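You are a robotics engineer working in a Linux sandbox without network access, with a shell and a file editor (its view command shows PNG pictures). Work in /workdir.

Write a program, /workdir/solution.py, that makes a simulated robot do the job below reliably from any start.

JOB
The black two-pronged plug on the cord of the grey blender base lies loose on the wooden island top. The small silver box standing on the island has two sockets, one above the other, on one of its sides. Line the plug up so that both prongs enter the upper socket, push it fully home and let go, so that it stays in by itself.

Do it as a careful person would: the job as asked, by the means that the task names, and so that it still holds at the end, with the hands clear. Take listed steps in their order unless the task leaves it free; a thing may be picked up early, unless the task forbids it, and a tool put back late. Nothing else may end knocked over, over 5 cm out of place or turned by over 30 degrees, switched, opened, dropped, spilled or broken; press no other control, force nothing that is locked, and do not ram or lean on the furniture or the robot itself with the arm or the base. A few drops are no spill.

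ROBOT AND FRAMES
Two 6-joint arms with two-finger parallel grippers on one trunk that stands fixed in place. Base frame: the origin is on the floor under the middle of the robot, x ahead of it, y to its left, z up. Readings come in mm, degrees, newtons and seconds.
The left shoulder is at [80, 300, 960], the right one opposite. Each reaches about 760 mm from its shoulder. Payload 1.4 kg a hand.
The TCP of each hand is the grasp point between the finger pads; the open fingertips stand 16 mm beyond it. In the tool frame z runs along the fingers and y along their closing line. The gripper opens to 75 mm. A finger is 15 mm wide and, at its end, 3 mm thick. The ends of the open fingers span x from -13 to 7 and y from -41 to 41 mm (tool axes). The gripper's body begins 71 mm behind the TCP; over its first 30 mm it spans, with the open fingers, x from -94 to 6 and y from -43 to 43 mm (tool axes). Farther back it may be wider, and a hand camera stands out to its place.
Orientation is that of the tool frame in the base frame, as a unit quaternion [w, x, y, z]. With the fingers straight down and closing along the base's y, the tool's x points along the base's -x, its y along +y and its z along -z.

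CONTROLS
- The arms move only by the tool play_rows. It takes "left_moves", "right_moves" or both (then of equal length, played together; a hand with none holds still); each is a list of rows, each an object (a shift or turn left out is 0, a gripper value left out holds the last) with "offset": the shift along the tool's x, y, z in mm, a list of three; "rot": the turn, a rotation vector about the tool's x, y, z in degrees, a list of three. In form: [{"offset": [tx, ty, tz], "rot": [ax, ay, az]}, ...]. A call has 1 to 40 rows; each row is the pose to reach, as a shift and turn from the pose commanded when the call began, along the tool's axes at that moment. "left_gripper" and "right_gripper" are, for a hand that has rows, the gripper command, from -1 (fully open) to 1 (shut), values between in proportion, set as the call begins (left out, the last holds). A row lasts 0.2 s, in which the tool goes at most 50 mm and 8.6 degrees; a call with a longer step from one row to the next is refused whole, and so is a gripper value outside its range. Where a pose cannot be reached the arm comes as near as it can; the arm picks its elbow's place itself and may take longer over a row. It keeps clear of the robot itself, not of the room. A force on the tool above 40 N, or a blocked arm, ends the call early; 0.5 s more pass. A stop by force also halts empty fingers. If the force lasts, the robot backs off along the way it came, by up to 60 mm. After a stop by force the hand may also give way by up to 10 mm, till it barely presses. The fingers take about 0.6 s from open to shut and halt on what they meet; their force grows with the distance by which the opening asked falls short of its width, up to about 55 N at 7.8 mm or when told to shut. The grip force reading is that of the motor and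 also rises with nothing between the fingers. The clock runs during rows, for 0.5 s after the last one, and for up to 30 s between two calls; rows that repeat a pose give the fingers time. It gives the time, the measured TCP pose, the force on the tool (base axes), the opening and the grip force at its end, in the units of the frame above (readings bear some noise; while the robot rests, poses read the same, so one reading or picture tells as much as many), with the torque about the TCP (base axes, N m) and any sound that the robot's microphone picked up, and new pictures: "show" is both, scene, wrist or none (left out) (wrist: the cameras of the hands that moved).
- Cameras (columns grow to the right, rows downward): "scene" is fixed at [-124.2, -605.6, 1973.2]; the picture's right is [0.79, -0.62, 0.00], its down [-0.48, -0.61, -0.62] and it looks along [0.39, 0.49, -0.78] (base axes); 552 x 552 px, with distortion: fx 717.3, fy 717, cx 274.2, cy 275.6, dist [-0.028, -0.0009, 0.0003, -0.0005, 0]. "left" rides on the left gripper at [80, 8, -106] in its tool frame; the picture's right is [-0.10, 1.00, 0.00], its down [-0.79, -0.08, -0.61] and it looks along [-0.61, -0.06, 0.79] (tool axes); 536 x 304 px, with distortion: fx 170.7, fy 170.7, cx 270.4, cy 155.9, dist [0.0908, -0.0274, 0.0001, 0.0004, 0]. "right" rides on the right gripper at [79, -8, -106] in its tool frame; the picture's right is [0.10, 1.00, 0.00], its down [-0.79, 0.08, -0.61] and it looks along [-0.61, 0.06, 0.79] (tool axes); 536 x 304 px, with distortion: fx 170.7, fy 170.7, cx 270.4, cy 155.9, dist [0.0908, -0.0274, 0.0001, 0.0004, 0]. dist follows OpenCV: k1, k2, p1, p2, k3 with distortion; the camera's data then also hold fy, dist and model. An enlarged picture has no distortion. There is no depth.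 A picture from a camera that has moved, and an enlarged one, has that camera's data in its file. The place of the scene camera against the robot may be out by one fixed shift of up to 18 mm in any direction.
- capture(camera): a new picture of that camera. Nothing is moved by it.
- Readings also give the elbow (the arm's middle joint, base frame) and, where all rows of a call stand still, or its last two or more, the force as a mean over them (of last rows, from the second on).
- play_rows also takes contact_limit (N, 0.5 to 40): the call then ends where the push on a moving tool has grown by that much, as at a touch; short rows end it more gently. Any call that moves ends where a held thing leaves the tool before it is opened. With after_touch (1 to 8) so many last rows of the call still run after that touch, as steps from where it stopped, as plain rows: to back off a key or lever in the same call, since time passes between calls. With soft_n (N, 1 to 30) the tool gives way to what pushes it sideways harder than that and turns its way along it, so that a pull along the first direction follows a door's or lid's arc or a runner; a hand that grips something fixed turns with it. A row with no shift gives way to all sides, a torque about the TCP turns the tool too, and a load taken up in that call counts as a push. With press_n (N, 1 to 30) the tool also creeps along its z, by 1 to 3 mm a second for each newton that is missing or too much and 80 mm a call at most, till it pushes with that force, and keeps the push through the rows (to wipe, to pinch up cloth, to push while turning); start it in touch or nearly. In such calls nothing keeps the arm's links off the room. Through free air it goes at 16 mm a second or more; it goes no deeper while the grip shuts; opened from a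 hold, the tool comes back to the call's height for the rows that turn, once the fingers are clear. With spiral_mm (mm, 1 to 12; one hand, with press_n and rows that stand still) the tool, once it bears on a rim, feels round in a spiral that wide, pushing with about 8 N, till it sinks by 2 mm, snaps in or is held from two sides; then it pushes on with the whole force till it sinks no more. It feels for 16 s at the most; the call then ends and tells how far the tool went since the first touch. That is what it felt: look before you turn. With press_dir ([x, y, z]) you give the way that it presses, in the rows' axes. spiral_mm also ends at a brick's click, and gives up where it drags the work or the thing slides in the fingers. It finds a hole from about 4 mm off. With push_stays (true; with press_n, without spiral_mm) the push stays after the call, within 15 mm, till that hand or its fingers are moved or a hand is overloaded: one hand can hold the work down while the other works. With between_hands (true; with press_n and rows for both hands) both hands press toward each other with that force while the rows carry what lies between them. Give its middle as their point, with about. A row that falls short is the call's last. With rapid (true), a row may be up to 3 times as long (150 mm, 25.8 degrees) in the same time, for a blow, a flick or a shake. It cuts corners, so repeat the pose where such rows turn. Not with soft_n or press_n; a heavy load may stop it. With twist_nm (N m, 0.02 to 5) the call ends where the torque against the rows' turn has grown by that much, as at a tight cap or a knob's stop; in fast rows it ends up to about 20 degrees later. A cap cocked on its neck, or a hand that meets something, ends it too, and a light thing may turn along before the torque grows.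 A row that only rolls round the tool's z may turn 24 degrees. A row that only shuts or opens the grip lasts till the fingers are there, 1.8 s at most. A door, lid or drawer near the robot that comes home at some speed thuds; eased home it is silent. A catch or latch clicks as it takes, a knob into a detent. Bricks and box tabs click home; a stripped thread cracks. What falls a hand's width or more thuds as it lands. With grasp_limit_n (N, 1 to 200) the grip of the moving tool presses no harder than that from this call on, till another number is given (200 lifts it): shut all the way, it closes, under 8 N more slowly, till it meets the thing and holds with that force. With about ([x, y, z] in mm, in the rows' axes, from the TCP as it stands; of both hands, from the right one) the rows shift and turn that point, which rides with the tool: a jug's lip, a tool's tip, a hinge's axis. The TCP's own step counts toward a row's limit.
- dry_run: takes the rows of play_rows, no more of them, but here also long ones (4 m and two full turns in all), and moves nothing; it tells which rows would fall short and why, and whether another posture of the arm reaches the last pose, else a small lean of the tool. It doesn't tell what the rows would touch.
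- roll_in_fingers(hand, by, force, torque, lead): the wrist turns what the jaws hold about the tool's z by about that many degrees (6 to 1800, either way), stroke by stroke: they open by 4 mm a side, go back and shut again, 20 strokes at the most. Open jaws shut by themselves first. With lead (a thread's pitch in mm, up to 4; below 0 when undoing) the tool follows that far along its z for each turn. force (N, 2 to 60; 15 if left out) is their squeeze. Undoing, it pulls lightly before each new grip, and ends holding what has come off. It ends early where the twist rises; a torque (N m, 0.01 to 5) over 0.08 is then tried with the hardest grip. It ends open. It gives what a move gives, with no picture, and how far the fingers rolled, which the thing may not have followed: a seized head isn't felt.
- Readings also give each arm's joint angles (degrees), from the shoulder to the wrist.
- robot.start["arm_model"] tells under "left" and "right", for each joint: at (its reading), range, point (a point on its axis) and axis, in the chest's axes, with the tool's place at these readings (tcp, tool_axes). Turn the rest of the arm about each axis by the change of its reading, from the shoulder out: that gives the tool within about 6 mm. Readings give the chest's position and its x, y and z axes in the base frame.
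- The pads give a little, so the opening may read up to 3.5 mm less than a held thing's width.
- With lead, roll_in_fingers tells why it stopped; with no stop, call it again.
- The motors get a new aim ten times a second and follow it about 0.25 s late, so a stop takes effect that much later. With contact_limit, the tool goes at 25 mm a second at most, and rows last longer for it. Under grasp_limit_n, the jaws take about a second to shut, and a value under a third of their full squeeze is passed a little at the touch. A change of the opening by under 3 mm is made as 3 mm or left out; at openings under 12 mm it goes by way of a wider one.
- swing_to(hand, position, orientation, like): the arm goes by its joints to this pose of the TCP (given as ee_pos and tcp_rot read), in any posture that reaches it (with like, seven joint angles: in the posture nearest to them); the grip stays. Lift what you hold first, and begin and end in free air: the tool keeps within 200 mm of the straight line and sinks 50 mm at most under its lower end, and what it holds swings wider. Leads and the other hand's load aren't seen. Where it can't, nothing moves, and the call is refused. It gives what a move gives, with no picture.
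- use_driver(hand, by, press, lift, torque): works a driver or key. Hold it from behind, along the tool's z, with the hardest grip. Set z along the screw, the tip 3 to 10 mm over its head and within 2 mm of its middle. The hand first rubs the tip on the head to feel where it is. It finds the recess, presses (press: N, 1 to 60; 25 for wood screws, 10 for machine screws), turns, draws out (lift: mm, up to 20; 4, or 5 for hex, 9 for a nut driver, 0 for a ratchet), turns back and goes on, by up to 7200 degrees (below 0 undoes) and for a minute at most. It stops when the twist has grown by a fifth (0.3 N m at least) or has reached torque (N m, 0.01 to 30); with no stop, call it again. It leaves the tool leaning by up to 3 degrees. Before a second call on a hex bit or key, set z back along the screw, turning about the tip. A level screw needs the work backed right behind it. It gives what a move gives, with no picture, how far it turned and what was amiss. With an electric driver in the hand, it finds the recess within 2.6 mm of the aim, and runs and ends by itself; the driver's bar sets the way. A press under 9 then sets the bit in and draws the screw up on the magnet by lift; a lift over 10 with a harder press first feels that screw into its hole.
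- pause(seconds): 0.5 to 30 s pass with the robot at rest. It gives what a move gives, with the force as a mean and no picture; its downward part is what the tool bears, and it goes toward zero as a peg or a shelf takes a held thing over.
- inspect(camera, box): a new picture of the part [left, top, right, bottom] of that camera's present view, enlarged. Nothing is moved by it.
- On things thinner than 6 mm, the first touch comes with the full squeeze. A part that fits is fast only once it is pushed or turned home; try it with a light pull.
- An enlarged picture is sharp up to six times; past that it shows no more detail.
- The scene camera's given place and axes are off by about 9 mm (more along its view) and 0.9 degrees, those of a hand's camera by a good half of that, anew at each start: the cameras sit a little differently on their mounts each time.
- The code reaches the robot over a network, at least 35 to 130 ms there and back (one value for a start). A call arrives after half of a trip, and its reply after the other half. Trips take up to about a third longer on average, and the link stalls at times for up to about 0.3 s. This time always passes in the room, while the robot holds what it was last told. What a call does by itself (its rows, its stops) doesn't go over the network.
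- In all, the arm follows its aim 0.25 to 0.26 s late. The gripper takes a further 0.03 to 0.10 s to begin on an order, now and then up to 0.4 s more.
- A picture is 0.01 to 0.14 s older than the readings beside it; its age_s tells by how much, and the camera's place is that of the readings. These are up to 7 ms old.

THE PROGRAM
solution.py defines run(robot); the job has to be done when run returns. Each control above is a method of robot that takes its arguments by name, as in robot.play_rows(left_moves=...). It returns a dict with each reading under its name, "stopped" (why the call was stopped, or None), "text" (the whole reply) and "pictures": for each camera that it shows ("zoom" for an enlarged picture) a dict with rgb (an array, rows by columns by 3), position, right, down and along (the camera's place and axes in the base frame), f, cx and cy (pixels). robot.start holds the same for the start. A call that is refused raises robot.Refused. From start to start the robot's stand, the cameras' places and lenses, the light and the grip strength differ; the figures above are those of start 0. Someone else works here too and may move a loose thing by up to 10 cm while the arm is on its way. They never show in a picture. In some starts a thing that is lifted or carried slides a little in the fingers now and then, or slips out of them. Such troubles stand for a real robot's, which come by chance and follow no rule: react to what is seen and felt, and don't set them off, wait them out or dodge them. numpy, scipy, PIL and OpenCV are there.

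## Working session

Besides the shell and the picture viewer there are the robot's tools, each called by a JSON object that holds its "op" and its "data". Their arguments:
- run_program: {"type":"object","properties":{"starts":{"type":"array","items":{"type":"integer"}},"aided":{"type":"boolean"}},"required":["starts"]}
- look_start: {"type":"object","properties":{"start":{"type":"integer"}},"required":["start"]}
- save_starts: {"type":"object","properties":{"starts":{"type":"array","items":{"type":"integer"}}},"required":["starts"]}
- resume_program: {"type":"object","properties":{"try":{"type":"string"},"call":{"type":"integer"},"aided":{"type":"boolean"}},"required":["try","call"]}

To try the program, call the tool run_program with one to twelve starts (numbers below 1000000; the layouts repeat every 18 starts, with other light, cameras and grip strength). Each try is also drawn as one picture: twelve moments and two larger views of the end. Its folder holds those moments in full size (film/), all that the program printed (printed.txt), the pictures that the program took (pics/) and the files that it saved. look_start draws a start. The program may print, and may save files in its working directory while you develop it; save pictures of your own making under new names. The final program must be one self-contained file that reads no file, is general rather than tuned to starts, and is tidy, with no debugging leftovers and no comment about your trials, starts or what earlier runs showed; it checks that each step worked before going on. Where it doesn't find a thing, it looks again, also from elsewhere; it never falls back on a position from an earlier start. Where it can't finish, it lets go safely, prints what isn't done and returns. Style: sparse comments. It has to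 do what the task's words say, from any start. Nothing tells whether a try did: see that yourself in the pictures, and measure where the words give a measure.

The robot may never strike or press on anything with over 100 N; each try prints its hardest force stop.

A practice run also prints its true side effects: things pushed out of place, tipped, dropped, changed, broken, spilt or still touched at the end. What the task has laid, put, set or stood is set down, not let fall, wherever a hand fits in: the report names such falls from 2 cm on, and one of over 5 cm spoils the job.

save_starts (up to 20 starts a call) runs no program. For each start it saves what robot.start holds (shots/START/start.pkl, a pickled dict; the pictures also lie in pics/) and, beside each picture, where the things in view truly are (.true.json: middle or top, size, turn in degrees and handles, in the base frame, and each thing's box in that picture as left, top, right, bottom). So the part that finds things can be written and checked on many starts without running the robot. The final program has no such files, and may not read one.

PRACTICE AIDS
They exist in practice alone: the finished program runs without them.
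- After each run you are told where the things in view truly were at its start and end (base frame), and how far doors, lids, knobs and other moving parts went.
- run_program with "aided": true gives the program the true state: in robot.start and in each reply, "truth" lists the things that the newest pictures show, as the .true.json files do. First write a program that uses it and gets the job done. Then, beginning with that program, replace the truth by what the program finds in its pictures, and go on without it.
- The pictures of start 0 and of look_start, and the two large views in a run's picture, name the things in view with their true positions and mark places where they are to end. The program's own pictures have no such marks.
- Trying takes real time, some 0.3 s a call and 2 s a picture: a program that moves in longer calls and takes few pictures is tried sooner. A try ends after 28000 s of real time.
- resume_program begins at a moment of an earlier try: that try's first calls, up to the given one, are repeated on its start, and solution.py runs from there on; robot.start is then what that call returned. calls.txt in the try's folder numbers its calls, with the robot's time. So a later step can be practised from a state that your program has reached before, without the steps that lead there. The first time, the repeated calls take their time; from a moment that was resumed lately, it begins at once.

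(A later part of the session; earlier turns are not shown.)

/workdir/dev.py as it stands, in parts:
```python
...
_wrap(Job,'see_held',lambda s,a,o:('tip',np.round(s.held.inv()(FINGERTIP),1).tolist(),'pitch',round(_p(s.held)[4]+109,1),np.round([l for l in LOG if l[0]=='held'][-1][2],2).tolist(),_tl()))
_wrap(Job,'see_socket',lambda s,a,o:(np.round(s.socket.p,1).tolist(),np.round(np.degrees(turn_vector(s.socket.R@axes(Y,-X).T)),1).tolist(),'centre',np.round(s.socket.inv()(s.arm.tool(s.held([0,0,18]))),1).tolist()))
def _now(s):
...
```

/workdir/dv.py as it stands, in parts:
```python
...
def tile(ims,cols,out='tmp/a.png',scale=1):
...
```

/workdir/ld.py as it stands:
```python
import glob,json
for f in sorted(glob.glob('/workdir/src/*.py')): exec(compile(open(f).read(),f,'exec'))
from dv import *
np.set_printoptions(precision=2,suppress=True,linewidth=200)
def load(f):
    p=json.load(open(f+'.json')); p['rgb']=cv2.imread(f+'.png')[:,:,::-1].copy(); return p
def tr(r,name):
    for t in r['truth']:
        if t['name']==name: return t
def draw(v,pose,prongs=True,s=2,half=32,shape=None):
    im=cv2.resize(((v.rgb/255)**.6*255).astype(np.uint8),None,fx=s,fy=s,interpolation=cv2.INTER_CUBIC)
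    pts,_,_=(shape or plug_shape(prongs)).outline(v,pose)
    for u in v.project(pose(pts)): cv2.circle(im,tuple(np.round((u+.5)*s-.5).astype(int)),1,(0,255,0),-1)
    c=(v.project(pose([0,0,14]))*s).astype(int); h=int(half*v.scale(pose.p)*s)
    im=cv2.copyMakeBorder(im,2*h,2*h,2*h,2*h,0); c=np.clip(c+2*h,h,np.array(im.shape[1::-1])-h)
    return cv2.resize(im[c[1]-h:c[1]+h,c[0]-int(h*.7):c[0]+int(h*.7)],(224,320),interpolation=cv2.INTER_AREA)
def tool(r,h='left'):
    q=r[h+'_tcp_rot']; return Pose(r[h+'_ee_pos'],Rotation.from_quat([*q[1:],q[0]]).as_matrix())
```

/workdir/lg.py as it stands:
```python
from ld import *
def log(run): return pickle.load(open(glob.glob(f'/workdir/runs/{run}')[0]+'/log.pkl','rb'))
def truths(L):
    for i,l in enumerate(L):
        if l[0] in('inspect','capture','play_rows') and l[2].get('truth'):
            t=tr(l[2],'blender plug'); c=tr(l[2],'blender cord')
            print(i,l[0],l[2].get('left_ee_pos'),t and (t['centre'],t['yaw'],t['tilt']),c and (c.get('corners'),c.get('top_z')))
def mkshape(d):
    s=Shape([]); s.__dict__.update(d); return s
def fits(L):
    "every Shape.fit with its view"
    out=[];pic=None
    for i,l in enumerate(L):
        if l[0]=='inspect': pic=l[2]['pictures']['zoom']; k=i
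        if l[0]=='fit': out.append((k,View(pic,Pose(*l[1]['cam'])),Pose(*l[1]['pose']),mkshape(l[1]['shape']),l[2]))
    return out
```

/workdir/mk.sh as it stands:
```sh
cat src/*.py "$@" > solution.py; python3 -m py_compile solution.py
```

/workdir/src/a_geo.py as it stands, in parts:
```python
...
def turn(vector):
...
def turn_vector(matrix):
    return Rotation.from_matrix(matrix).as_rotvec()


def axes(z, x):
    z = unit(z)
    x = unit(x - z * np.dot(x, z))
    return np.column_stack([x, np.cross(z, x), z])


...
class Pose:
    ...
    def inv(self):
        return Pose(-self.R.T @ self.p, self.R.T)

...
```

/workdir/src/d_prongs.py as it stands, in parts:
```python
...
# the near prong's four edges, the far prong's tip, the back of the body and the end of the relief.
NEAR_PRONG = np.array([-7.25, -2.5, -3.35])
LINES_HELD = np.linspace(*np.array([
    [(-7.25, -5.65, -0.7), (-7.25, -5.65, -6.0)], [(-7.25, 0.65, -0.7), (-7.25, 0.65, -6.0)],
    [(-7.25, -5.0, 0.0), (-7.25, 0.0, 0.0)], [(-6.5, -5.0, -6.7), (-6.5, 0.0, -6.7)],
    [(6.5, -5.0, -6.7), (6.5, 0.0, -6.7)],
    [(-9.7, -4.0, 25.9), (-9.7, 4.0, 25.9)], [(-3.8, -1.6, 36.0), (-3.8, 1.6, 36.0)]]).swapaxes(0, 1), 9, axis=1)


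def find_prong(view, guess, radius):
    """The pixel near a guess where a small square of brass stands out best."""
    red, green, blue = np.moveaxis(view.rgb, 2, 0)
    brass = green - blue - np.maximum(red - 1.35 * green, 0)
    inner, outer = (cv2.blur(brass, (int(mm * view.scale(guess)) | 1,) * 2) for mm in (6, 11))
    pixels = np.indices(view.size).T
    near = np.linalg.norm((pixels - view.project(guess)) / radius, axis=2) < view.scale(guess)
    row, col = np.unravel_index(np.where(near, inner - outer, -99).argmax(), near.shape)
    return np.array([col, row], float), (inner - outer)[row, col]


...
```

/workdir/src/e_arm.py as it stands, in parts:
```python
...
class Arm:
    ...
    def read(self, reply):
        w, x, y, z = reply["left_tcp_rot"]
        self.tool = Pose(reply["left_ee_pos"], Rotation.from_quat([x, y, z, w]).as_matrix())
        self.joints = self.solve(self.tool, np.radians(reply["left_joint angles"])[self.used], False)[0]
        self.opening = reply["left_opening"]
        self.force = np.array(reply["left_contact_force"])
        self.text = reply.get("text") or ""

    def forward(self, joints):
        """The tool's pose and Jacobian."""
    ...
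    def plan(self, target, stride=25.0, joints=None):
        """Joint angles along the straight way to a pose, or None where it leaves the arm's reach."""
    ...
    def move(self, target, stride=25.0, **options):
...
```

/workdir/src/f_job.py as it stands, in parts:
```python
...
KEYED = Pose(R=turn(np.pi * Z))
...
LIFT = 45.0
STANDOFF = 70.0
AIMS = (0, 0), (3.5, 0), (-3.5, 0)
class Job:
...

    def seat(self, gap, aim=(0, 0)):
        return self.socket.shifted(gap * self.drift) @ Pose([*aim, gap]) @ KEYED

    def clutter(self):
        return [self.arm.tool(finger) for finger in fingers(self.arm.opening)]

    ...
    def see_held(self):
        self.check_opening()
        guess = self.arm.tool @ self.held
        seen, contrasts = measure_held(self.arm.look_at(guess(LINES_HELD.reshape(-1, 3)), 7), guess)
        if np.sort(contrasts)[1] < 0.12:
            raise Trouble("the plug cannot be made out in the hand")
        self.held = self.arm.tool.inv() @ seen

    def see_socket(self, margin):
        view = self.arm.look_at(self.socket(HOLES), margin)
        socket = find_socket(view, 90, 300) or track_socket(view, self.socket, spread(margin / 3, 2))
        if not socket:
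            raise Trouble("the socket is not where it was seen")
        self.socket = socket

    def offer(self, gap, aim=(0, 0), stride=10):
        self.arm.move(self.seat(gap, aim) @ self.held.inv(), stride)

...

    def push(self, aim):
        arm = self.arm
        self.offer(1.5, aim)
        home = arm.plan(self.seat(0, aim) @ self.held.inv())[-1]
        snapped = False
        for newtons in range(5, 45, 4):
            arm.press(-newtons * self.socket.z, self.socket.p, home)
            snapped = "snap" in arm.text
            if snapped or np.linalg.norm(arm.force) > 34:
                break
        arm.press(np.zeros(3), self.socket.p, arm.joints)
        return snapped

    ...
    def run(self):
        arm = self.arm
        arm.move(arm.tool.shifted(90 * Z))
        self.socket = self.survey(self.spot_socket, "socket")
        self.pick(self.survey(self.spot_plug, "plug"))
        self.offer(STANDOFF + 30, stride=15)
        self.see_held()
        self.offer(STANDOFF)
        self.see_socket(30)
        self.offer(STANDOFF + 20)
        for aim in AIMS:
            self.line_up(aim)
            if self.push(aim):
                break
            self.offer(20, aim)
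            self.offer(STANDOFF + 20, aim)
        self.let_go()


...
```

{"op": "run_program", "data": {"starts": [0,1,2], "aided": true}}

```text
start 0: the program ran to its end; ended at 32 s after 34 calls; force stops 0; side effects: blender plug is still touched; picture: runs/018_start0/film.png
truly, at the start (base frame, mm): blender plug middle [500.0, 100.0, 918.0], turned -179.0 degrees; island outlet upper socket middle [490.0, -76.0, 998.0], turned -180.0 degrees; wind-up timer middle [529.0, 372.0, 942.0], turned 20.0 degrees; timer dial middle [539.0, 345.0, 944.0], turned to 0.0 degrees (shut 0.0, open 300.0); thing middle [490.0, -130.0, 965.0], turned -180.0 degrees; blender cord middle [557.0, 57.0, 949.0]; blender speed dial middle [680.0, 243.0, 985.0], turned to 0.0 degrees (shut 0.0, open 120.0); blender middle [680.0, 150.0, 975.0], turned -180.0 degrees; blender drive middle [680.0, 150.0, 1046.0], turned to -0.0 degrees (shut 0.0, open 180.0); boiled potato middle [748.0, 334.0, 926.0]; mashing bowl middle [750.0, 330.0, 936.0], turned 180.0 degrees
truly, at the end (base frame, mm): blender plug middle [478.0, -4.0, 993.0], turned -179.0 degrees; island outlet upper socket middle [490.0, -76.0, 998.0], turned -180.0 degrees; blender cord middle [559.0, 39.0, 973.0]; thing middle [490.0, -130.0, 965.0], turned -180.0 degrees; blender middle [680.0, 150.0, 975.0], turned 180.0 degrees; kitchen scale middle [720.0, -50.0, 909.0], turned 0.0 degrees; blender drive middle [680.0, 150.0, 1046.0], turned to 0.0 degrees (shut 0.0, open 180.0); blender speed dial middle [680.0, 243.0, 985.0], turned to 0.0 degrees (shut 0.0, open 120.0); kitchen scale tare button middle [775.0, -136.0, 919.0], slid to -0.0 (shut 0.0, open 2.0); timer dial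 middle [539.0, 345.0, 944.0], turned to 0.0 degrees (shut 0.0, open 300.0); wind-up timer middle [529.0, 372.0, 942.0], turned 20.0 degrees; mashing bowl middle [750.0, 330.0, 936.0], turned 180.0 degrees; steel mixing bowl middle [900.0, -100.0, 938.0], turned 180.0 degrees; boiled potato middle [748.0, 334.0, 926.0]
truly, parts that move: timer dial turns from 0 (shut) to 300 (open) degrees: 0 at the start, 0 to 0 on the way, 0 at the end; blender speed dial turns from 0 (shut) to 120 (open) degrees: 0 at the start, 0 to 0 on the way, 0 at the end; blender drive turns from 0 (shut) to 180 (open) degrees: -0 at the start, -0 to -0 on the way, 0 at the end; kitchen scale tare button slides from 0 (shut) to 2 (open) mm: -0 at the start, -0 to -0 on the way, -0 at the end
Traceback (most recent call last):
  File "solution.py", line 836, in run
    try: _run(Spy(robot))
         ~~~~^^^^^^^^^^^^
  File "solution.py", line 858, in _run
    j.offer(22-cz()); j.see_socket(30)
                      ~~~~~~~~~~~~^^^^
  File "solution.py", line 800, in g
    try: out=f(self,*a,**k)
             ~^^^^^^^^^^^^^
  File "solution.py", line 705, in see_socket
    raise Trouble("the socket is not where it was seen")
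<run_path>.Trouble: the socket is not where it was seen

start 1: the program ran to its end; ended at 59 s after 73 calls; force stops 0; side effects: blender plug was not pressed home; picture: runs/018_start1/film.png
truly, at the start (base frame, mm): blender plug middle [600.0, 100.0, 918.0], turned -179.0 degrees; island outlet upper socket middle [590.0, -76.0, 998.0], turned -180.0 degrees; wind-up timer middle [629.0, 372.0, 942.0], turned 20.0 degrees; timer dial middle [639.0, 345.0, 944.0], turned to 0.0 degrees (shut 0.0, open 300.0); thing middle [590.0, -130.0, 965.0], turned -180.0 degrees; blender cord middle [657.0, 57.0, 949.0]; blender middle [780.0, 150.0, 975.0], turned -180.0 degrees; blender drive middle [780.0, 150.0, 1046.0], turned to -0.0 degrees (shut 0.0, open 180.0)
truly, at the end (base frame, mm): blender plug middle [588.0, 28.0, 921.0], turned -166.0 degrees; island outlet upper socket middle [590.0, -76.0, 998.0], turned -180.0 degrees; thing middle [590.0, -130.0, 965.0], turned -180.0 degrees; timer dial middle [639.0, 345.0, 944.0], turned to 0.0 degrees (shut 0.0, open 300.0); wind-up timer middle [629.0, 372.0, 942.0], turned 20.0 degrees; blender cord middle [656.0, 31.0, 950.0]; blender drive middle [780.0, 150.0, 1046.0], turned to 0.0 degrees (shut 0.0, open 180.0); blender speed dial middle [780.0, 243.0, 985.0], turned to 0.0 degrees (shut 0.0, open 120.0); blender middle [780.0, 150.0, 975.0], turned 180.0 degrees
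truly, parts that move: timer dial turns from 0 (shut) to 300 (open) degrees: 0 at the start, 0 to 0 on the way, 0 at the end; blender drive turns from 0 (shut) to 180 (open) degrees: -0 at the start, -0 to -0 on the way, 0 at the end; blender speed dial turns from 0 (shut) to 120 (open) degrees: 0 at the start, 0 to 0 on the way, 0 at the end; kitchen scale tare button slides from 0 (shut) to 2 (open) mm: -0 at the start, -0 to -0 on the way, -0 at the end

start 2: the program ran to its end; ended at 63 s after 75 calls; force stops 0; side effects: blender plug was not pressed home; picture: runs/018_start2/film.png
truly, at the start (base frame, mm): blender plug middle [550.0, 100.0, 918.0], turned -179.0 degrees; island outlet upper socket middle [540.0, -76.0, 998.0], turned -180.0 degrees; wind-up timer middle [579.0, 372.0, 942.0], turned 20.0 degrees; timer dial middle [589.0, 345.0, 944.0], turned to 0.0 degrees (shut 0.0, open 300.0); thing middle [540.0, -130.0, 965.0], turned -180.0 degrees; blender cord middle [607.0, 57.0, 949.0]; blender speed dial middle [730.0, 243.0, 985.0], turned to 0.0 degrees (shut 0.0, open 120.0); blender middle [730.0, 150.0, 975.0], turned -180.0 degrees; blender drive middle [730.0, 150.0, 1046.0], turned to -0.0 degrees (shut 0.0, open 180.0); boiled potato middle [798.0, 334.0, 926.0]; mashing bowl middle [800.0, 330.0, 936.0], turned 180.0 degrees
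truly, at the end (base frame, mm): blender plug middle [540.0, 20.0, 921.0], turned -163.0 degrees; island outlet upper socket middle [540.0, -76.0, 998.0], turned -180.0 degrees; thing middle [540.0, -130.0, 965.0], turned -180.0 degrees; timer dial middle [589.0, 345.0, 944.0], turned to 0.0 degrees (shut 0.0, open 300.0); wind-up timer middle [579.0, 372.0, 942.0], turned 20.0 degrees; blender cord middle [608.0, 24.0, 950.0]; blender drive middle [730.0, 150.0, 1046.0], turned to -0.0 degrees (shut 0.0, open 180.0); blender speed dial middle [730.0, 243.0, 985.0], turned to 0.0 degrees (shut 0.0, open 120.0); blender middle [730.0, 150.0, 975.0], turned -180.0 degrees; kitchen scale middle [770.0, -50.0, 909.0], turned 0.0 degrees
truly, parts that move: timer dial turns from 0 (shut) to 300 (open) degrees: 0 at the start, 0 to 0 on the way, 0 at the end; blender speed dial turns from 0 (shut) to 120 (open) degrees: 0 at the start, 0 to 0 on the way, 0 at the end; blender drive turns from 0 (shut) to 180 (open) degrees: -0 at the start, -0 to -0 on the way, -0 at the end; kitchen scale tare button slides from 0 (shut) to 2 (open) mm: -0 at the start, -0 to -0 on the way, -0 at the end
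```

```bash
cd /workdir && for s in 0 1 2; do echo == $s; sed -n '/see_held/,$p' runs/018_start$s/notes.txt | grep -v '^move\|^offer [2-9][0-9]' | sed 's/\[0\.[0-9]*, [0-9., ]*\] \[/[/' | cut -c1-130; done; python3 - <<'EOF'
from lg import *
L=log('018_start0'); ims=[l[2]['pictures']['zoom']['rgb'][:200] for l in L if l[0]=='inspect'][-2:]
for r in '018_start1','018_start2':
    L=log(r); ims+=[l[2]['pictures']['zoom']['rgb'][:200] for l in L if l[0]=='inspect'][-5::2][:2 if r[-1]=='1' else 3]
    ims+=[[l[2]['pictures']['left']['rgb'] for l in L if l[0]=='capture' and 'left' in l[2]['pictures']][-1][:304]]
tile(ims,3,scale=.85)
EOF
```

```text
== 0
see_held tip [-2.5, -0.0, 9.5] pitch 0.4 [500.0, 97.0, 958.0, -179.0, 3]
see_held tip [-3.0, -0.1, 9.4] pitch 0.3 [495.0, 87.0, 962.0, -179.0, 20]
see_held tip [-2.8, -0.1, 9.5] pitch 0.3 [490.0, 71.0, 974.0, -179.0, 44]
see_held tip [-2.7, -0.2, 9.5] pitch 0.3 [485.0, 58.0, 982.0, -179.0, 68]
see_held tip [-3.0, -0.2, 9.5] pitch 0.0 [479.0, 46.0, 992.0, -179.0, 92]
see_socket TROUBLE the socket is not where it was seen
see_socket TROUBLE the socket is not where it was seen
== 1
see_held tip [-2.5, -0.4, 11.6] pitch 0.8 [599.0, 102.0, 951.0, -180.0, 1]
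see_held tip [-2.6, -0.5, 11.7] pitch 0.3 [592.0, 90.0, 957.0, 180.0, 22]
see_held tip [-2.5, -0.5, 11.7] pitch 0.3 [586.0, 76.0, 966.0, 178.0, 45]
see_held tip [-2.5, -0.5, 11.7] pitch 0.3 [581.0, 63.0, 975.0, 178.0, 67]
see_held tip [-2.6, -0.5, 11.7] pitch 0.1 [575.0, 51.0, 981.0, 177.0, 89]
see_socket [599.9, -76.2, 979.9] [0.4, 0.8, -0.3] centre [12.8, -4.1, 86.3]
see_held tip [-2.4, -0.5, 11.7] pitch 0.5 [586.0, 13.0, 989.0, 177.0, 90]
see_socket [599.4, -76.0, 980.0] [0.4, 0.5, -0.3] centre [-0.4, -0.6, 86.2]
## h [148.   -6.4  41.7]
see_held tip [-2.5, -0.4, 11.7] pitch 0.4 [585.0, 6.0, 989.0, 178.0, 89]
see_socket [599.7, -75.8, 980.1] [0.5, 0.5, -0.2] centre [0.2, -0.9, 79.5]
## h [148.6  -7.3  34.6]
see_held tip [-2.6, -0.5, 11.7] pitch 0.3 [586.0, -1.0, 993.0, 178.0, 90]
see_socket TROUBLE the socket is not where it was seen
## h [148.2  -2.9  26.3]
see_held tip [-2.4, -0.8, 11.7] pitch 0.7 [586.0, -7.0, 990.0, 178.0, 90]
see_socket TROUBLE the socket is not where it was seen
## h [148.   -6.2  21.2]
see_held tip [-2.4, -0.4, 11.7] pitch 0.5 [585.0, -11.0, 989.0, 178.0, 90]
see_socket TROUBLE the socket is not where it was seen
## h [148.7  -7.1  16.8]
see_held tip [-2.6, -0.4, 11.7] pitch 0.4 [586.0, -16.0, 989.0, 178.0, 90]
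see_socket TROUBLE the socket is not where it was seen
## h [148.2  -6.6  11.9]
see_held tip [-2.6, -0.4, 11.7] pitch 0.4 [587.0, -20.0, 989.0, 178.0, 90]
see_socket TROUBLE the socket is not where it was seen
## h [147.6  -6.1   7.4]
offer 12 [0.3, -0.1, 12.6] None
offer 8 [-0.5, 0.5, 8.4] [586.0, -47.0, 989.0, 178.0, 90]
offer 5 [-0.3, 0.1, 5.8] [586.0, -49.0, 988.0, 178.0, 90]
offer 100 [0.1, -8.6, 95.7] None
grip 40 40.2 None [589.0, 19.0, 920.0, -167.0, 12]
grip 75 75.0 None [589.0, 19.0, 921.0, -167.0, 13]
## dropped [589.0, 19.0, 921.0, -167.0, 13]
## dropped [588.0, 28.0, 921.0, -166.0, 33]
== 2
see_held tip [0.0, -1.0, 18.4] pitch 1.7 [550.0, 99.0, 946.0, 180.0, 8]
see_held tip [-0.1, -1.1, 18.3] pitch 1.7 [548.0, 88.0, 952.0, 178.0, 17]
see_held tip [-0.2, -1.1, 18.3] pitch 1.7 [547.0, 72.0, 966.0, 177.0, 41]
see_held tip [-0.3, -1.0, 18.5] pitch 4.1 [549.0, 60.0, 974.0, 175.0, 64]
see_held tip [-0.8, -0.9, 18.7] pitch 6.9 [550.0, 48.0, 987.0, 173.0, 87]
see_socket TROUBLE the socket is not where it was seen
see_socket [535.7, -73.3, 1006.5] [-4.5, -2.4, 0.7] centre [-14.5, 0.5, 80.8]
see_held tip [-0.6, -0.8, 18.7] pitch 7.1 [535.0, 23.0, 992.0, 177.0, 90]
see_socket TROUBLE the socket is not where it was seen
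## h [140.   -4.4  44.5]
see_held tip [-0.6, -0.8, 18.7] pitch 7.1 [534.0, 13.0, 994.0, 178.0, 90]
see_socket [535.7, -72.7, 1007.6] [-4.7, -2.3, 0.5] centre [1.0, 4.3, 86.9]
## h [140.6  -5.   32.4]
see_held tip [-0.6, -0.8, 18.7] pitch 7.1 [536.0, 7.0, 988.0, 178.0, 89]
see_socket [535.9, -72.4, 1007.1] [-4.5, -2.3, 0.6] centre [-0.0, -1.8, 81.2]
## h [139.6  -9.6  26.6]
see_held TROUBLE the plug cannot be made out in the hand
see_socket TROUBLE the socket is not where it was seen
## h [139.1  -7.1  20.4]
see_held TROUBLE the plug cannot be made out in the hand
see_socket TROUBLE the socket is not where it was seen
## h [139.5  -8.4  16.9]
see_held TROUBLE the plug cannot be made out in the hand
see_socket TROUBLE the socket is not where it was seen
## h [140.   -5.5  11.7]
see_held TROUBLE the plug cannot be made out in the hand
see_socket TROUBLE the socket is not where it was seen
## h [139.6  -6.8   6.2]
offer 12 [0.8, -0.6, 11.9] None
offer 8 [-0.7, 0.6, 8.8] [542.0, -48.0, 995.0, 160.0, 89]
offer 5 [-0.7, -1.9, 5.3] [542.0, -51.0, 992.0, 160.0, 89]
offer 100 [-0.1, -4.6, 97.9] None
grip 40 40.3 None [540.0, 19.0, 920.0, -163.0, 22]
grip 75 74.9 None [540.0, 20.0, 921.0, -163.0, 25]
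## dropped [540.0, 20.0, 921.0, -164.0, 25]
## dropped [540.0, 20.0, 921.0, -163.0, 25]
```

View /workdir/tmp/a.png

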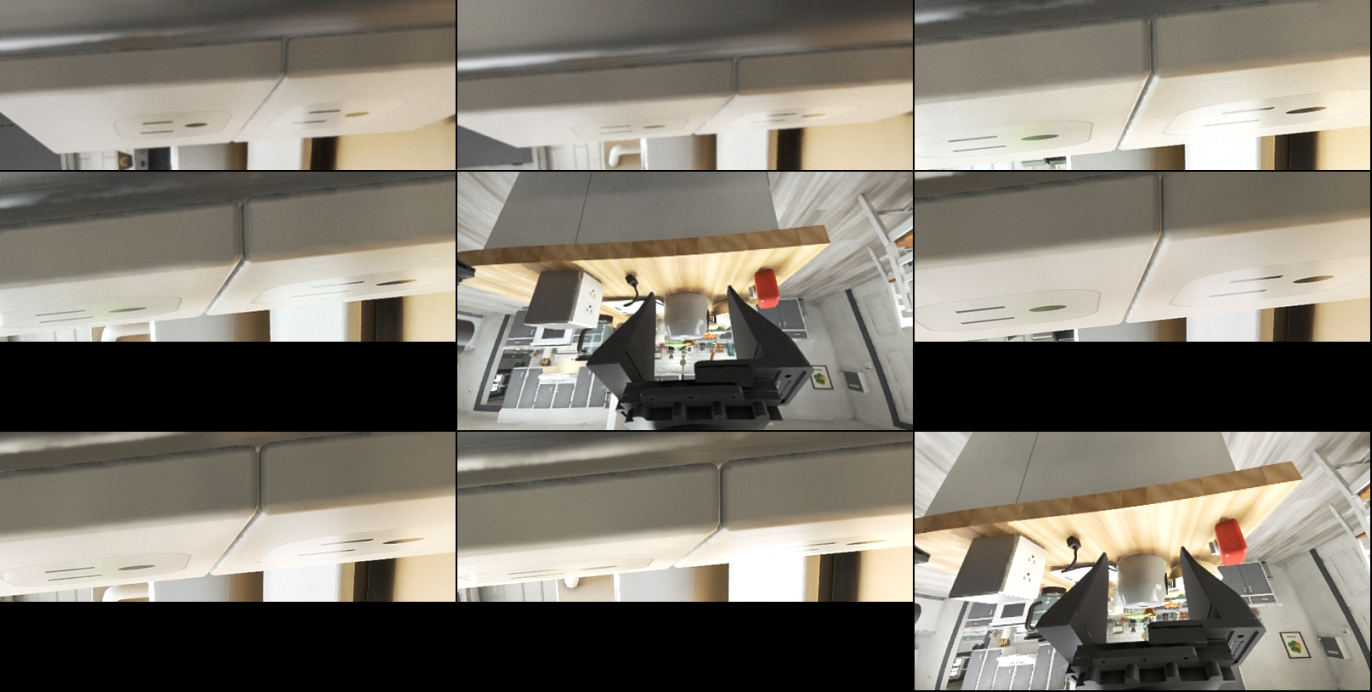

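```bash
cd /workdir && for s in 0 1 2; do echo == $s; sed -n '1,/see_held/p' runs/018_start$s/notes.txt | tail -n 12 | grep -v "^grip 0" | cut -c1-130; done; python3 - <<'EOF'
from lg import *
for s in 0,1,2:
    L=log(f'018_start{s}'); n=[l for l in L if l[0]=='note' and l[1]=='spot_socket'][0][2]; so=Pose(n[:3],turn(np.radians(n[3:])))
    print('read-frame error at lookout',np.degrees(turn_vector(so.R@axes(Y,-X).T)))
    J=[l[1] for l in L if l[0]=='joints'][3:12]
    for j in J: print(np.degrees(j['q1']-j['q0']).round(1),np.degrees(j['cmd']-j['q1']).round(2))
EOF
```

```text
== 0
follow_plug [505.3, 95.4, 886.4, -2.2, 0.6, 1.5] 0.74 [500.0, 100.0, 918.0, -179.0, 0]
move [455.5, 97.8, 962.0] err [-0.9, 0.8, 0.4] F [-0.4, -0.3, 2.7]
follow_plug [510.3, 98.4, 887.8, -2.5, 0.8, 0.3] 0.82 [500.0, 100.0, 918.0, -179.0, 0]
move [475.5, 101.9, 949.9] err [-0.0, 1.0, -1.1] F [-3.3, 1.3, 0.0]
follow_plug [510.3, 98.9, 889.2, -2.9, 0.5, 0.0] 0.85 [500.0, 100.0, 918.0, -179.0, 0]
move [491.1, 97.3, 912.0] err [0.4, -1.6, 0.1] F [0.2, 0.6, 1.1]
move [496.3, 99.4, 905.7] err [-0.4, 0.5, -0.2] F [-3.5, 1.5, 1.2]
grip 30 29.9 None [500.0, 100.0, 918.0, -179.0, 0]
move [496.6, 100.2, 946.3] err [0.2, 0.9, -4.6] F [0.7, -0.2, -3.3]
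see_held tip [-2.5, -0.0, 9.5] pitch 0.4 [0.33, 0.68, 0.68, 0.28, 0.29, 0.92, 0.45] [500.0, 97.0, 958.0, -179.0, 3]
== 1
follow_plug [604.0, 103.4, 889.6, 0.8, 1.1, 0.2] 0.79 [600.0, 100.0, 918.0, -179.0, 0]
move [555.5, 103.7, 964.8] err [-0.3, 1.6, -0.4] F [-4.1, 1.6, 0.0]
follow_plug [606.5, 104.7, 890.7, 0.9, 1.2, 0.6] 0.81 [600.0, 100.0, 918.0, -179.0, 0]
move [571.5, 103.1, 954.3] err [-0.7, -0.2, 0.1] F [-4.2, 1.6, 0.6]
follow_plug [606.9, 104.2, 891.2, 0.9, 0.5, 1.1] 0.86 [600.0, 100.0, 918.0, -179.0, 0]
move [589.1, 103.3, 914.5] err [1.8, -0.5, 0.6] F [-0.3, -0.2, 1.3]
move [592.8, 102.4, 908.7] err [-0.4, -1.5, 0.8] F [-3.4, 1.0, 2.0]
grip 30 30.0 None [600.0, 100.0, 918.0, -179.0, 0]
move [592.2, 104.6, 944.1] err [-1.7, 1.8, -10.6] F [-0.2, -0.6, -2.3]
see_held tip [-2.5, -0.4, 11.6] pitch 0.8 [0.56, 0.95, 0.41, 0.58, 0.42, 1.13, 0.47] [599.0, 102.0, 951.0, -180.0, 1]
== 2
follow_plug [551.5, 92.3, 907.4, -3.6, -1.4, 2.7] 0.85 [550.0, 100.0, 918.0, -179.0, 0]
move [498.9, 96.1, 981.3] err [-1.1, 1.5, 0.5] F [-3.8, 1.5, -0.9]
follow_plug [551.5, 95.4, 906.9, -3.7, 0.3, 2.2] 0.91 [550.0, 100.0, 918.0, -179.0, 0]
move [516.2, 99.4, 966.8] err [0.1, 1.3, -2.9] F [-3.8, 1.7, 0.0]
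follow_plug [551.7, 95.8, 906.8, -3.5, -0.2, 1.9] 0.9 [550.0, 100.0, 918.0, -179.0, 0]
move [534.1, 91.8, 936.4] err [2.0, -3.3, 6.9] F [-3.9, 1.1, 1.7]
move [538.1, 93.6, 924.3] err [-0.0, -1.7, 0.8] F [-4.6, 1.4, 1.1]
grip 30 29.9 None [552.0, 99.0, 919.0, -180.0, 4]
move [537.7, 96.8, 960.0] err [-1.8, 3.2, -8.1] F [1.1, 0.5, -3.8]
see_held tip [0.0, -1.0, 18.4] pitch 1.7 [0.1, 0.19, 0.36, 0.72, 1.05, 1.49, 0.64] [550.0, 99.0, 946.0, 180.0, 8]
read-frame error at lookout [-4.14  2.8   0.06]
[ 0.  0. -0.  0.  0.  0.] [ 0.14 -0.51  0.41 -0.25  0.09  0.08]
[ 19.9  -1.4  36.  -65.7  27.8   4.5] [0.55 0.41 0.47 0.05 0.66 0.09]
[ -2.6   7.5   2.8 -14.6  -1.6  -5.7] [-0.48  0.52  0.08  0.34 -1.08  0.14]
[-3.4  3.8 -1.5 -2.7 -4.6 -1.3] [-0.16  0.37 -0.39 -0.37 -0.46 -0.23]
[ -0.6   9.    0.5 -10.7  -0.7  -3.2] [-0.16  0.41  0.48 -0.09  0.31 -0.19]
[-0.6  1.6 -0.8 -0.6 -0.3 -0.6] [-0.09  0.65 -0.35 -0.74  0.12  0.11]
[ 0. -0. -0.  0.  0.  0.] [-0.17  0.51 -0.38 -0.28 -0.11 -0.11]
[ 0.   0.  -0.   0.1  0.1  0.1] [-0.17  0.49 -0.35 -0.31 -0.17 -0.21]
[0. 0. 0. 0. 0. 0.] [-0.16  0.5  -0.4  -0.25 -0.1  -0.1 ]
read-frame error at lookout [ 0.86  1.88 -1.28]
[-0.1  0.1  0.1 -0.1 -0.1 -0. ] [ 0.13  0.38  0.3  -0.12  0.17  0.14]
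[ 10.4  14.7  21.3 -72.1  19.7  -6.8] [ 0.2   0.98  0.71 -1.09  0.32 -0.39]
[-2.5  6.9 -3.9 -3.8 -2.7 -1.9] [-0.19  0.51 -0.56 -0.13 -0.63  0.13]
[-1.   3.8 -3.  -0.9 -1.  -0.4] [-0.29  0.57 -0.49 -0.24 -0.34  0.15]
[-1.2  7.4  0.4 -9.5 -1.1  0.3] [-0.02  0.29  0.75 -0.17  0.28  0.14]
[-0.   1.5 -0.8 -0.7  0.2 -0.1] [-0.37  0.53 -0.43 -0.07 -0.31 -0.15]
[-0.1  0.  -0.  -0.3 -0.1 -0. ] [-0.04  0.48 -0.39  0.06 -0.01 -0.09]
[-0.  -0.   0.  -0.  -0.1  0. ] [-0.13  0.53 -0.43 -0.23  0.02 -0.15]
[-0.  0. -0.  0. -0. -0.] [-0.15  0.48 -0.37 -0.26 -0.09 -0.1 ]
read-frame error at lookout [-1.81 -1.79  1.1 ]
[ 0.1  0.1  0.2 -0.2  0.4  0.1] [-0.29  0.42  0.23 -0.03 -0.34 -0.03]
[ 15.5   6.7  29.7 -75.7  26.6  -3.1] [ 0.    0.55  0.66 -0.09  0.14 -0.23]
[-2.   4.6 -1.1 -2.3 -3.2  0.7] [-0.25  0.74 -0.5  -0.57 -0.58  0.36]
[-2.6  3.7 -2.4 -0.1 -3.8 -0.2] [ 0.04  0.3  -0.73  0.62  0.16  0.37]
[ 0.   7.7 -1.3 -7.5  0.6 -2.8] [-0.16  0.95  0.16 -0.41  0.6  -0.7 ]
[-0.4  2.1 -0.4 -1.2 -0.  -0.6] [-0.29  0.51 -0.3  -0.22  0.15 -0.37]
[ 0.   0.1 -0.2  0.1  0.  -0.2] [-0.16  0.37 -0.2  -0.32  0.07  0.06]
[-0.   0.3 -0.  -0.4  0.1 -0.1] [-0.12  0.19 -0.36  0.12  0.02  0.03]
[ 0.  0. -0.  0.  0.  0.] [-0.16  0.5  -0.4  -0.25  0.1  -0.1 ]
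```

```bash
cd /workdir && python3 - <<'EOF'
p='src/d_prongs.py'; s=open(p).read()
s=s.replace("NEAR_PRONG = np.array([-7.25, -2.5, -3.35])","NEAR_PRONG = np.array([-7.05, -2.45, -3.25])")
a=s.index("LINES_HELD ="); b=s.index("def find_prong")
s=s[:a]+'''LINES_HELD = np.linspace(*np.array([
    [(-7.05, -5.5, -0.7), (-7.05, -5.5, -5.8)], [(-7.05, 0.6, -0.7), (-7.05, 0.6, -5.8)],
    [(-7.05, -4.9, 0.0), (-7.05, 0.0, 0.0)], [(-6.3, -4.9, -6.5), (-6.3, 0.0, -6.5)],
    [(6.3, -4.9, -6.5), (6.3, 0.0, -6.5)],
    [(-9.4, -4.0, 25.2), (-9.4, 4.0, 25.2)], [(-3.7, -1.6, 35.0), (-3.7, 1.6, 35.0)]]).swapaxes(0, 1), 9, axis=1)


'''+s[b:]
open(p,'w').write(s)
p='src/f_job.py'; s=open(p).read()
a=s.index("    def seat("); b=s.index("    def clutter(")
s=s[:a]+s[b:]
a=s.index("    def offer("); b=s.index("    def push(")
s=s[:a]+'''    def hand_at(self, gap, aim=(0, 0), lean=0.0):
        """The hand's pose that holds the plug before the socket, leaning away from the plate by some degrees."""
        return self.socket @ Pose([*aim, gap]) @ KEYED @ Pose(R=turn(np.radians(lean) * Y)) @ self.held.inv()

    def height(self, hand):
        """How far before the plate the camera is."""
        return self.socket.inv()(hand(self.arm.mount.p))[2]

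    def sighting(self, height, lean):
        return self.hand_at(max(height - self.height(self.hand_at(0, lean=lean)), 35), lean=lean)

    def offer(self, gap, aim=(0, 0), stride=10):
        self.arm.move(self.hand_at(gap, aim), stride)

    def miss(self, aim):
        return self.socket.inv()(self.arm.tool(self.held.p)) - [*aim, 0]

    def line_up(self, aim):
        """The camera ends behind the plate's plane, so the drift of the sightings is carried forward."""
        heights, places = [], []
        for height, lean in SIGHTINGS:
            self.arm.move(self.sighting(height, lean), 10)
            self.see_held()
            self.see_socket(12 if heights else 30)
            heights.append(self.height(self.arm.tool))
            places.append(self.socket.p)
        self.drift, place = np.polyfit(heights, places, 1)
        self.socket = Pose(place + self.drift * self.height(self.hand_at(0)), self.socket.R)
        for gap in 26, 17, 12, 9, 6.5, 4.5:
            self.offer(gap, aim)
        for _ in range(4):
            if np.abs(self.miss(aim)[:2]).max() < 1.2:
                break
            self.offer(4.5, aim)

'''+s[b:]
s=s.replace("arm.plan(self.seat(0, aim) @ self.held.inv())","arm.plan(self.hand_at(0, aim))")
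s=s.replace("STANDOFF = 70.0","SIGHTINGS = (78, 18), (62, 13), (47, 8), (34, 4)")
s=s.replace("""        self.offer(STANDOFF + 30, stride=15)
        self.see_held()
        self.offer(STANDOFF)
        self.see_socket(30)
        self.offer(STANDOFF + 20)
""","""        self.offer(100, stride=15)
        self.see_held()
""")
s=s.replace("""            self.offer(STANDOFF + 20, aim)
""","""            self.offer(70, aim)
""")
open(p,'w').write(s)
p='dev.py'; s=open(p).read()
s=s.replace("""'centre',np.round(s.socket.inv()(s.arm.tool(s.held([0,0,18]))),1).tolist()))""","""'h',round(s.height(s.arm.tool),1),'centre',np.round(s.socket.inv()(s.arm.tool(s.held([0,0,18]))),1).tolist()))""")
open(p,'w').write(s)
EOF
sh mk.sh dev.py; cat > show.sh <<'EOF'
for d in runs/$1; do echo == $d; sed -n '/see_held/,$p' $d/notes.txt | grep -v '^move\|^offer [1-9][0-9.]' | sed 's/\[0\.[0-9]*, [0-9., ]*\] \[/[/; s/\.0\b//g' | cut -c1-${2:-140}; done
EOF
```

```text
(no output)
```

{"op": "run_program", "data": {"starts": [0,1,3], "aided": true}}

```text
start 0: the program ran to its end; ended at 29 s after 29 calls; force stops 0; side effects: blender plug is still touched; picture: runs/019_start0/film.png
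truly, at the start (base frame, mm): blender plug middle [500.0, 100.0, 918.0], turned -179.0 degrees; island outlet upper socket middle [490.0, -76.0, 998.0], turned -180.0 degrees; wind-up timer middle [529.0, 372.0, 942.0], turned 20.0 degrees; timer dial middle [539.0, 345.0, 944.0], turned to 0.0 degrees (shut 0.0, open 300.0); thing middle [490.0, -130.0, 965.0], turned -180.0 degrees; blender cord middle [557.0, 57.0, 949.0]; blender speed dial middle [680.0, 243.0, 985.0], turned to 0.0 degrees (shut 0.0, open 120.0); blender middle [680.0, 150.0, 975.0], turned -180.0 degrees; blender drive middle [680.0, 150.0, 1046.0], turned to -0.0 degrees (shut 0.0, open 180.0); boiled potato middle [748.0, 334.0, 926.0]; mashing bowl middle [750.0, 330.0, 936.0], turned 180.0 degrees
truly, at the end (base frame, mm): blender plug middle [495.0, 13.0, 988.0], turned 164.0 degrees; island outlet upper socket middle [490.0, -76.0, 998.0], turned -180.0 degrees; blender cord middle [569.0, 44.0, 975.0]; thing middle [490.0, -130.0, 965.0], turned -180.0 degrees; blender middle [680.0, 150.0, 975.0], turned -180.0 degrees; blender drive middle [680.0, 150.0, 1046.0], turned to -0.0 degrees (shut 0.0, open 180.0); kitchen scale middle [720.0, -50.0, 909.0], turned 0.0 degrees; blender speed dial middle [680.0, 243.0, 985.0], turned to 0.0 degrees (shut 0.0, open 120.0); kitchen scale tare button middle [775.0, -136.0, 919.0], slid to -0.0 (shut 0.0, open 2.0); timer dial middle [539.0, 345.0, 944.0], turned to 0.0 degrees (shut 0.0, open 300.0); wind-up timer middle [529.0, 372.0, 942.0], turned 20.0 degrees; mashing bowl middle [750.0, 330.0, 936.0], turned 180.0 degrees; boiled potato middle [748.0, 334.0, 926.0]; steel mixing bowl middle [900.0, -100.0, 938.0], turned 180.0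 degrees
truly, parts that move: timer dial turns from 0 (shut) to 300 (open) degrees: 0 at the start, 0 to 0 on the way, 0 at the end; blender speed dial turns from 0 (shut) to 120 (open) degrees: 0 at the start, 0 to 0 on the way, 0 at the end; blender drive turns from 0 (shut) to 180 (open) degrees: -0 at the start, -0 to -0 on the way, -0 at the end; kitchen scale tare button slides from 0 (shut) to 2 (open) mm: -0 at the start, -0 to -0 on the way, -0 at the end
Not done: the plug cannot be made out in the hand

start 1: the program ran to its end; ended at 66 s after 76 calls; force stops 0; side effects: blender plug is still touched; picture: runs/019_start1/film.png
truly, at the start (base frame, mm): blender plug middle [600.0, 100.0, 918.0], turned -179.0 degrees; island outlet upper socket middle [590.0, -76.0, 998.0], turned -180.0 degrees; wind-up timer middle [629.0, 372.0, 942.0], turned 20.0 degrees; timer dial middle [639.0, 345.0, 944.0], turned to 0.0 degrees (shut 0.0, open 300.0); thing middle [590.0, -130.0, 965.0], turned -180.0 degrees; blender cord middle [657.0, 57.0, 949.0]; blender middle [780.0, 150.0, 975.0], turned -180.0 degrees; blender drive middle [780.0, 150.0, 1046.0], turned to -0.0 degrees (shut 0.0, open 180.0)
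truly, at the end (base frame, mm): blender plug middle [592.0, -9.0, 989.0], turned 174.0 degrees; island outlet upper socket middle [590.0, -76.0, 998.0], turned -180.0 degrees; blender cord middle [666.0, 34.0, 974.0]; thing middle [590.0, -130.0, 965.0], turned -180.0 degrees; kitchen scale middle [820.0, -50.0, 909.0], turned 0.0 degrees; blender middle [780.0, 150.0, 975.0], turned 180.0 degrees; blender drive middle [780.0, 150.0, 1046.0], turned to 0.0 degrees (shut 0.0, open 180.0); kitchen scale tare button middle [875.0, -136.0, 919.0], slid to -0.0 (shut 0.0, open 2.0); timer dial middle [639.0, 345.0, 944.0], turned to 0.0 degrees (shut 0.0, open 300.0); wind-up timer middle [629.0, 372.0, 942.0], turned 20.0 degrees; steel mixing bowl middle [1000.0, -100.0, 938.0], turned 180.0 degrees; mashing bowl middle [850.0, 330.0, 936.0], turned 180.0 degrees
truly, parts that move: timer dial turns from 0 (shut) to 300 (open) degrees: 0 at the start, 0 to 0 on the way, 0 at the end; blender drive turns from 0 (shut) to 180 (open) degrees: -0 at the start, -0 to -0 on the way, 0 at the end; blender speed dial turns from 0 (shut) to 120 (open) degrees: 0 at the start, 0 to 0 on the way, 0 at the end; kitchen scale tare button slides from 0 (shut) to 2 (open) mm: -0 at the start, -0 to -0 on the way, -0 at the end
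Not done: the plug cannot be made out in the hand

start 3: the program ran to its end; ended at 33 s after 35 calls; force stops 0; side effects: blender plug is still touched; picture: runs/019_start3/film.png
truly, at the start (base frame, mm): blender plug middle [500.0, 100.0, 918.0], turned -179.0 degrees; island outlet upper socket middle [490.0, -76.0, 998.0], turned -180.0 degrees; wind-up timer middle [529.0, 372.0, 942.0], turned 20.0 degrees; timer dial middle [539.0, 345.0, 944.0], turned to 0.0 degrees (shut 0.0, open 300.0); thing middle [490.0, -130.0, 965.0], turned -180.0 degrees; blender cord middle [557.0, 57.0, 949.0]; blender speed dial middle [680.0, 243.0, 985.0], turned to 0.0 degrees (shut 0.0, open 120.0); blender middle [680.0, 150.0, 975.0], turned -180.0 degrees; blender drive middle [680.0, 150.0, 1046.0], turned to -0.0 degrees (shut 0.0, open 180.0); boiled potato middle [748.0, 334.0, 926.0]; mashing bowl middle [750.0, 330.0, 936.0], turned 180.0 degrees
truly, at the end (base frame, mm): blender plug middle [490.0, -8.0, 988.0], turned 174.0 degrees; island outlet upper socket middle [490.0, -76.0, 998.0], turned -180.0 degrees; blender cord middle [565.0, 37.0, 974.0]; thing middle [490.0, -130.0, 965.0], turned -180.0 degrees; blender middle [680.0, 150.0, 975.0], turned -180.0 degrees; kitchen scale middle [720.0, -50.0, 909.0], turned 0.0 degrees; blender drive middle [680.0, 150.0, 1046.0], turned to -0.0 degrees (shut 0.0, open 180.0); blender speed dial middle [680.0, 243.0, 985.0], turned to 0.0 degrees (shut 0.0, open 120.0); kitchen scale tare button middle [775.0, -136.0, 919.0], slid to -0.0 (shut 0.0, open 2.0); timer dial middle [539.0, 345.0, 944.0], turned to 0.0 degrees (shut 0.0, open 300.0); wind-up timer middle [529.0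, 372.0, 942.0], turned 20.0 degrees; steel mixing bowl middle [900.0, -100.0, 938.0], turned 180.0 degrees; mashing bowl middle [750.0, 330.0, 936.0], turned 180.0 degrees; boiled potato middle [748.0, 334.0, 926.0]
truly, parts that move: timer dial turns from 0 (shut) to 300 (open) degrees: 0 at the start, 0 to 0 on the way, 0 at the end; blender speed dial turns from 0 (shut) to 120 (open) degrees: 0 at the start, 0 to 0 on the way, 0 at the end; blender drive turns from 0 (shut) to 180 (open) degrees: -0 at the start, -0 to -0 on the way, -0 at the end; kitchen scale tare button slides from 0 (shut) to 2 (open) mm: -0 at the start, -0 to -0 on the way, -0 at the end
Not done: the plug cannot be made out in the hand
```

```bash
cd /workdir && sh show.sh '019*' 150
```

```text
== runs/019_start0
see_held tip [4.5, -0.2, 14.3] pitch 1.3 [499, 97, 956, -179, 2]
see_held tip [4, -0.5, 14.9] pitch 5.5 [482, 46, 987, 175, 92]
see_held tip [4.1, -0.5, 15] pitch 6 [489, 14, 999, 163, 93]
see_socket [493.2, -69.4, 986] [-2.2, 1.7, -3.3] h 66.8 centre [0.6, 8.8, 86.4]
see_held TROUBLE the plug cannot be made out in the hand
line_up TROUBLE the plug cannot be made out in the hand
== runs/019_start1
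see_held tip [1.6, -0.7, 11.8] pitch 0.4 [599, 102, 952, -179, 1]
see_held tip [1.5, -0.8, 11.8] pitch 0 [579, 52, 979, 177, 88]
see_held tip [2, -0.7, 11.9] pitch 0.4 [582, 11, 988, 159, 89]
see_socket [601.6, -74, 981] [0, 0.5, -0.3] h 88.2 centre [7.9, -1.7, 83.7]
see_held tip [2, -1.1, 12] pitch 0.5 [594, 1, 988, 164, 89]
see_socket [600.2, -76.2, 981.1] [0.2, 0.5, -0.4] h 63.8 centre [-4, -2, 74.1]
see_held tip [1.6, -0.7, 11.9] pitch 0.3 [593, -2, 980, 170, 89]
see_socket [599.9, -76, 981.5] [0.4, 0.5, -0.3] h 46.8 centre [-3.2, -10, 71.3]
see_held tip [1.8, -1.1, 11.9] pitch 0.4 [592, -3, 993, 174, 90]
see_socket [599.5, -75.5, 981.3] [0.5, 0.4, -0.2] h 34.3 centre [-2.6, 2.2, 69.4]
offer 9 [0.3, -1.8, 8.3] [587, -48, 989, 178, 89]
line_up drift [0.038, 0.03, -0.008]
press 5 [583.9, -59.9, 984.8, -59.5, 83.1, -82.3] F [-3.2, 5.5, 0.2] None [589, -55, 991, 178, 90]
press 9 [583.6, -60.5, 985, -59.6, 83, -82.1] F [-3.6, 6.6, 0.1] None [589, -55, 991, 179, 90]
press 13 [583.2, -61, 985.1, -59.7, 82.9, -81.9] F [-3, 6.7, 1] None [589, -55, 991, 179, 90]
press 17 [582.9, -61.6, 985.1, -59.8, 82.5, -81.8] F [-3, 8.9, 0.5] None [588, -55, 991, 179, 90]
press 21 [582.7, -62.1, 985.2, -59.8, 82.5, -81.8] F [-2.9, 10, 0.4] None [588, -55, 991, 179, 90]
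press 25 [582.3, -62.7, 985.6, -60, 82.4, -81.8] F [-3.2, 11.9, -0.1] None [588, -55, 991, 180, 90]
press 29 [581.7, -63.2, 985.9, -60.1, 82.2, -81.7] F [-0.7, 9.9, -0.3] None [588, -55, 991, -180, 90]
press 33 [581.4, -63.6, 985.9, -60.1, 82.2, -81.7] F [-2, 12.8, 0] None [588, -55, 991, -180, 90]
press 37 [581.2, -64.2, 986.1, -59.9, 82, -81.7] F [-1.9, 14.8, 0.8] None [588, -55, 992, -180, 90]
press 41 [581.1, -64.6, 986.1, -59.9, 82, -81.7] F [-2.8, 16.3, -0.3] None [588, -55, 991, -180, 90]
press 0 [584.1, -60.1, 984.9, -60.5, 81.5, -80.8] F [-0.3, 0.9, -1] None [589, -55, 991, -180, 90]
push False
see_held tip [1.7, -0.5, 11.7] pitch -1.7 [591, -1, 1001, 162, 90]
see_socket [601.1, -74.2, 981.2] [0.3, 0.6, -0.3] h 72.6 centre [-1, 11.1, 72]
see_held tip [1.7, -0.5, 11.8] pitch -1.7 [594, -4, 990, 164, 90]
see_socket [599.9, -76, 981.4] [0.3, 0.5, -0.4] h 64.8 centre [-4, -0.3, 68.9]
see_held tip [1.6, -0.5, 11.8] pitch -1.7 [593, -7, 984, 170, 90]
see_socket [600.1, -76.2, 981.7] [0.3, 0.4, -0.2] h 46.9 centre [-2.6, -5.9, 65.4]
see_held TROUBLE the plug cannot be made out in the hand
line_up TROUBLE the plug cannot be made out in the hand
== runs/019_start3
see_held tip [3.7, -0.1, 12.1] pitch -0.4 [499, 100, 956, -179, 2]
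see_held tip [3.4, -0.3, 12] pitch -0.8 [492, 36, 984, 179, 93]
see_held tip [4, -0.4, 12.2] pitch -0.1 [498, -9, 998, 160, 95]
see_socket [477.9, -69.3, 995.5] [-0.6, -2.9, -3.6] h 65.6 centre [-7.7, 8, 63.4]
see_held tip [3.8, -0.4, 12.1] pitch -0.4 [495, 1, 984, 165, 91]
see_socket [476.2, -71.7, 996.9] [-0.7, -3.1, -3.5] h 65.6 centre [-5.1, -5.2, 73.8]
see_held tip [3.9, -0.4, 12.2] pitch -0.4 [492, -4, 988, 170, 91]
see_socket [477.1, -72.8, 997.1] [-0.7, -3.2, -3.6] h 48.3 centre [-1.7, -1.9, 69.2]
see_held TROUBLE the plug cannot be made out in the hand
line_up TROUBLE the plug cannot be made out in the hand
```

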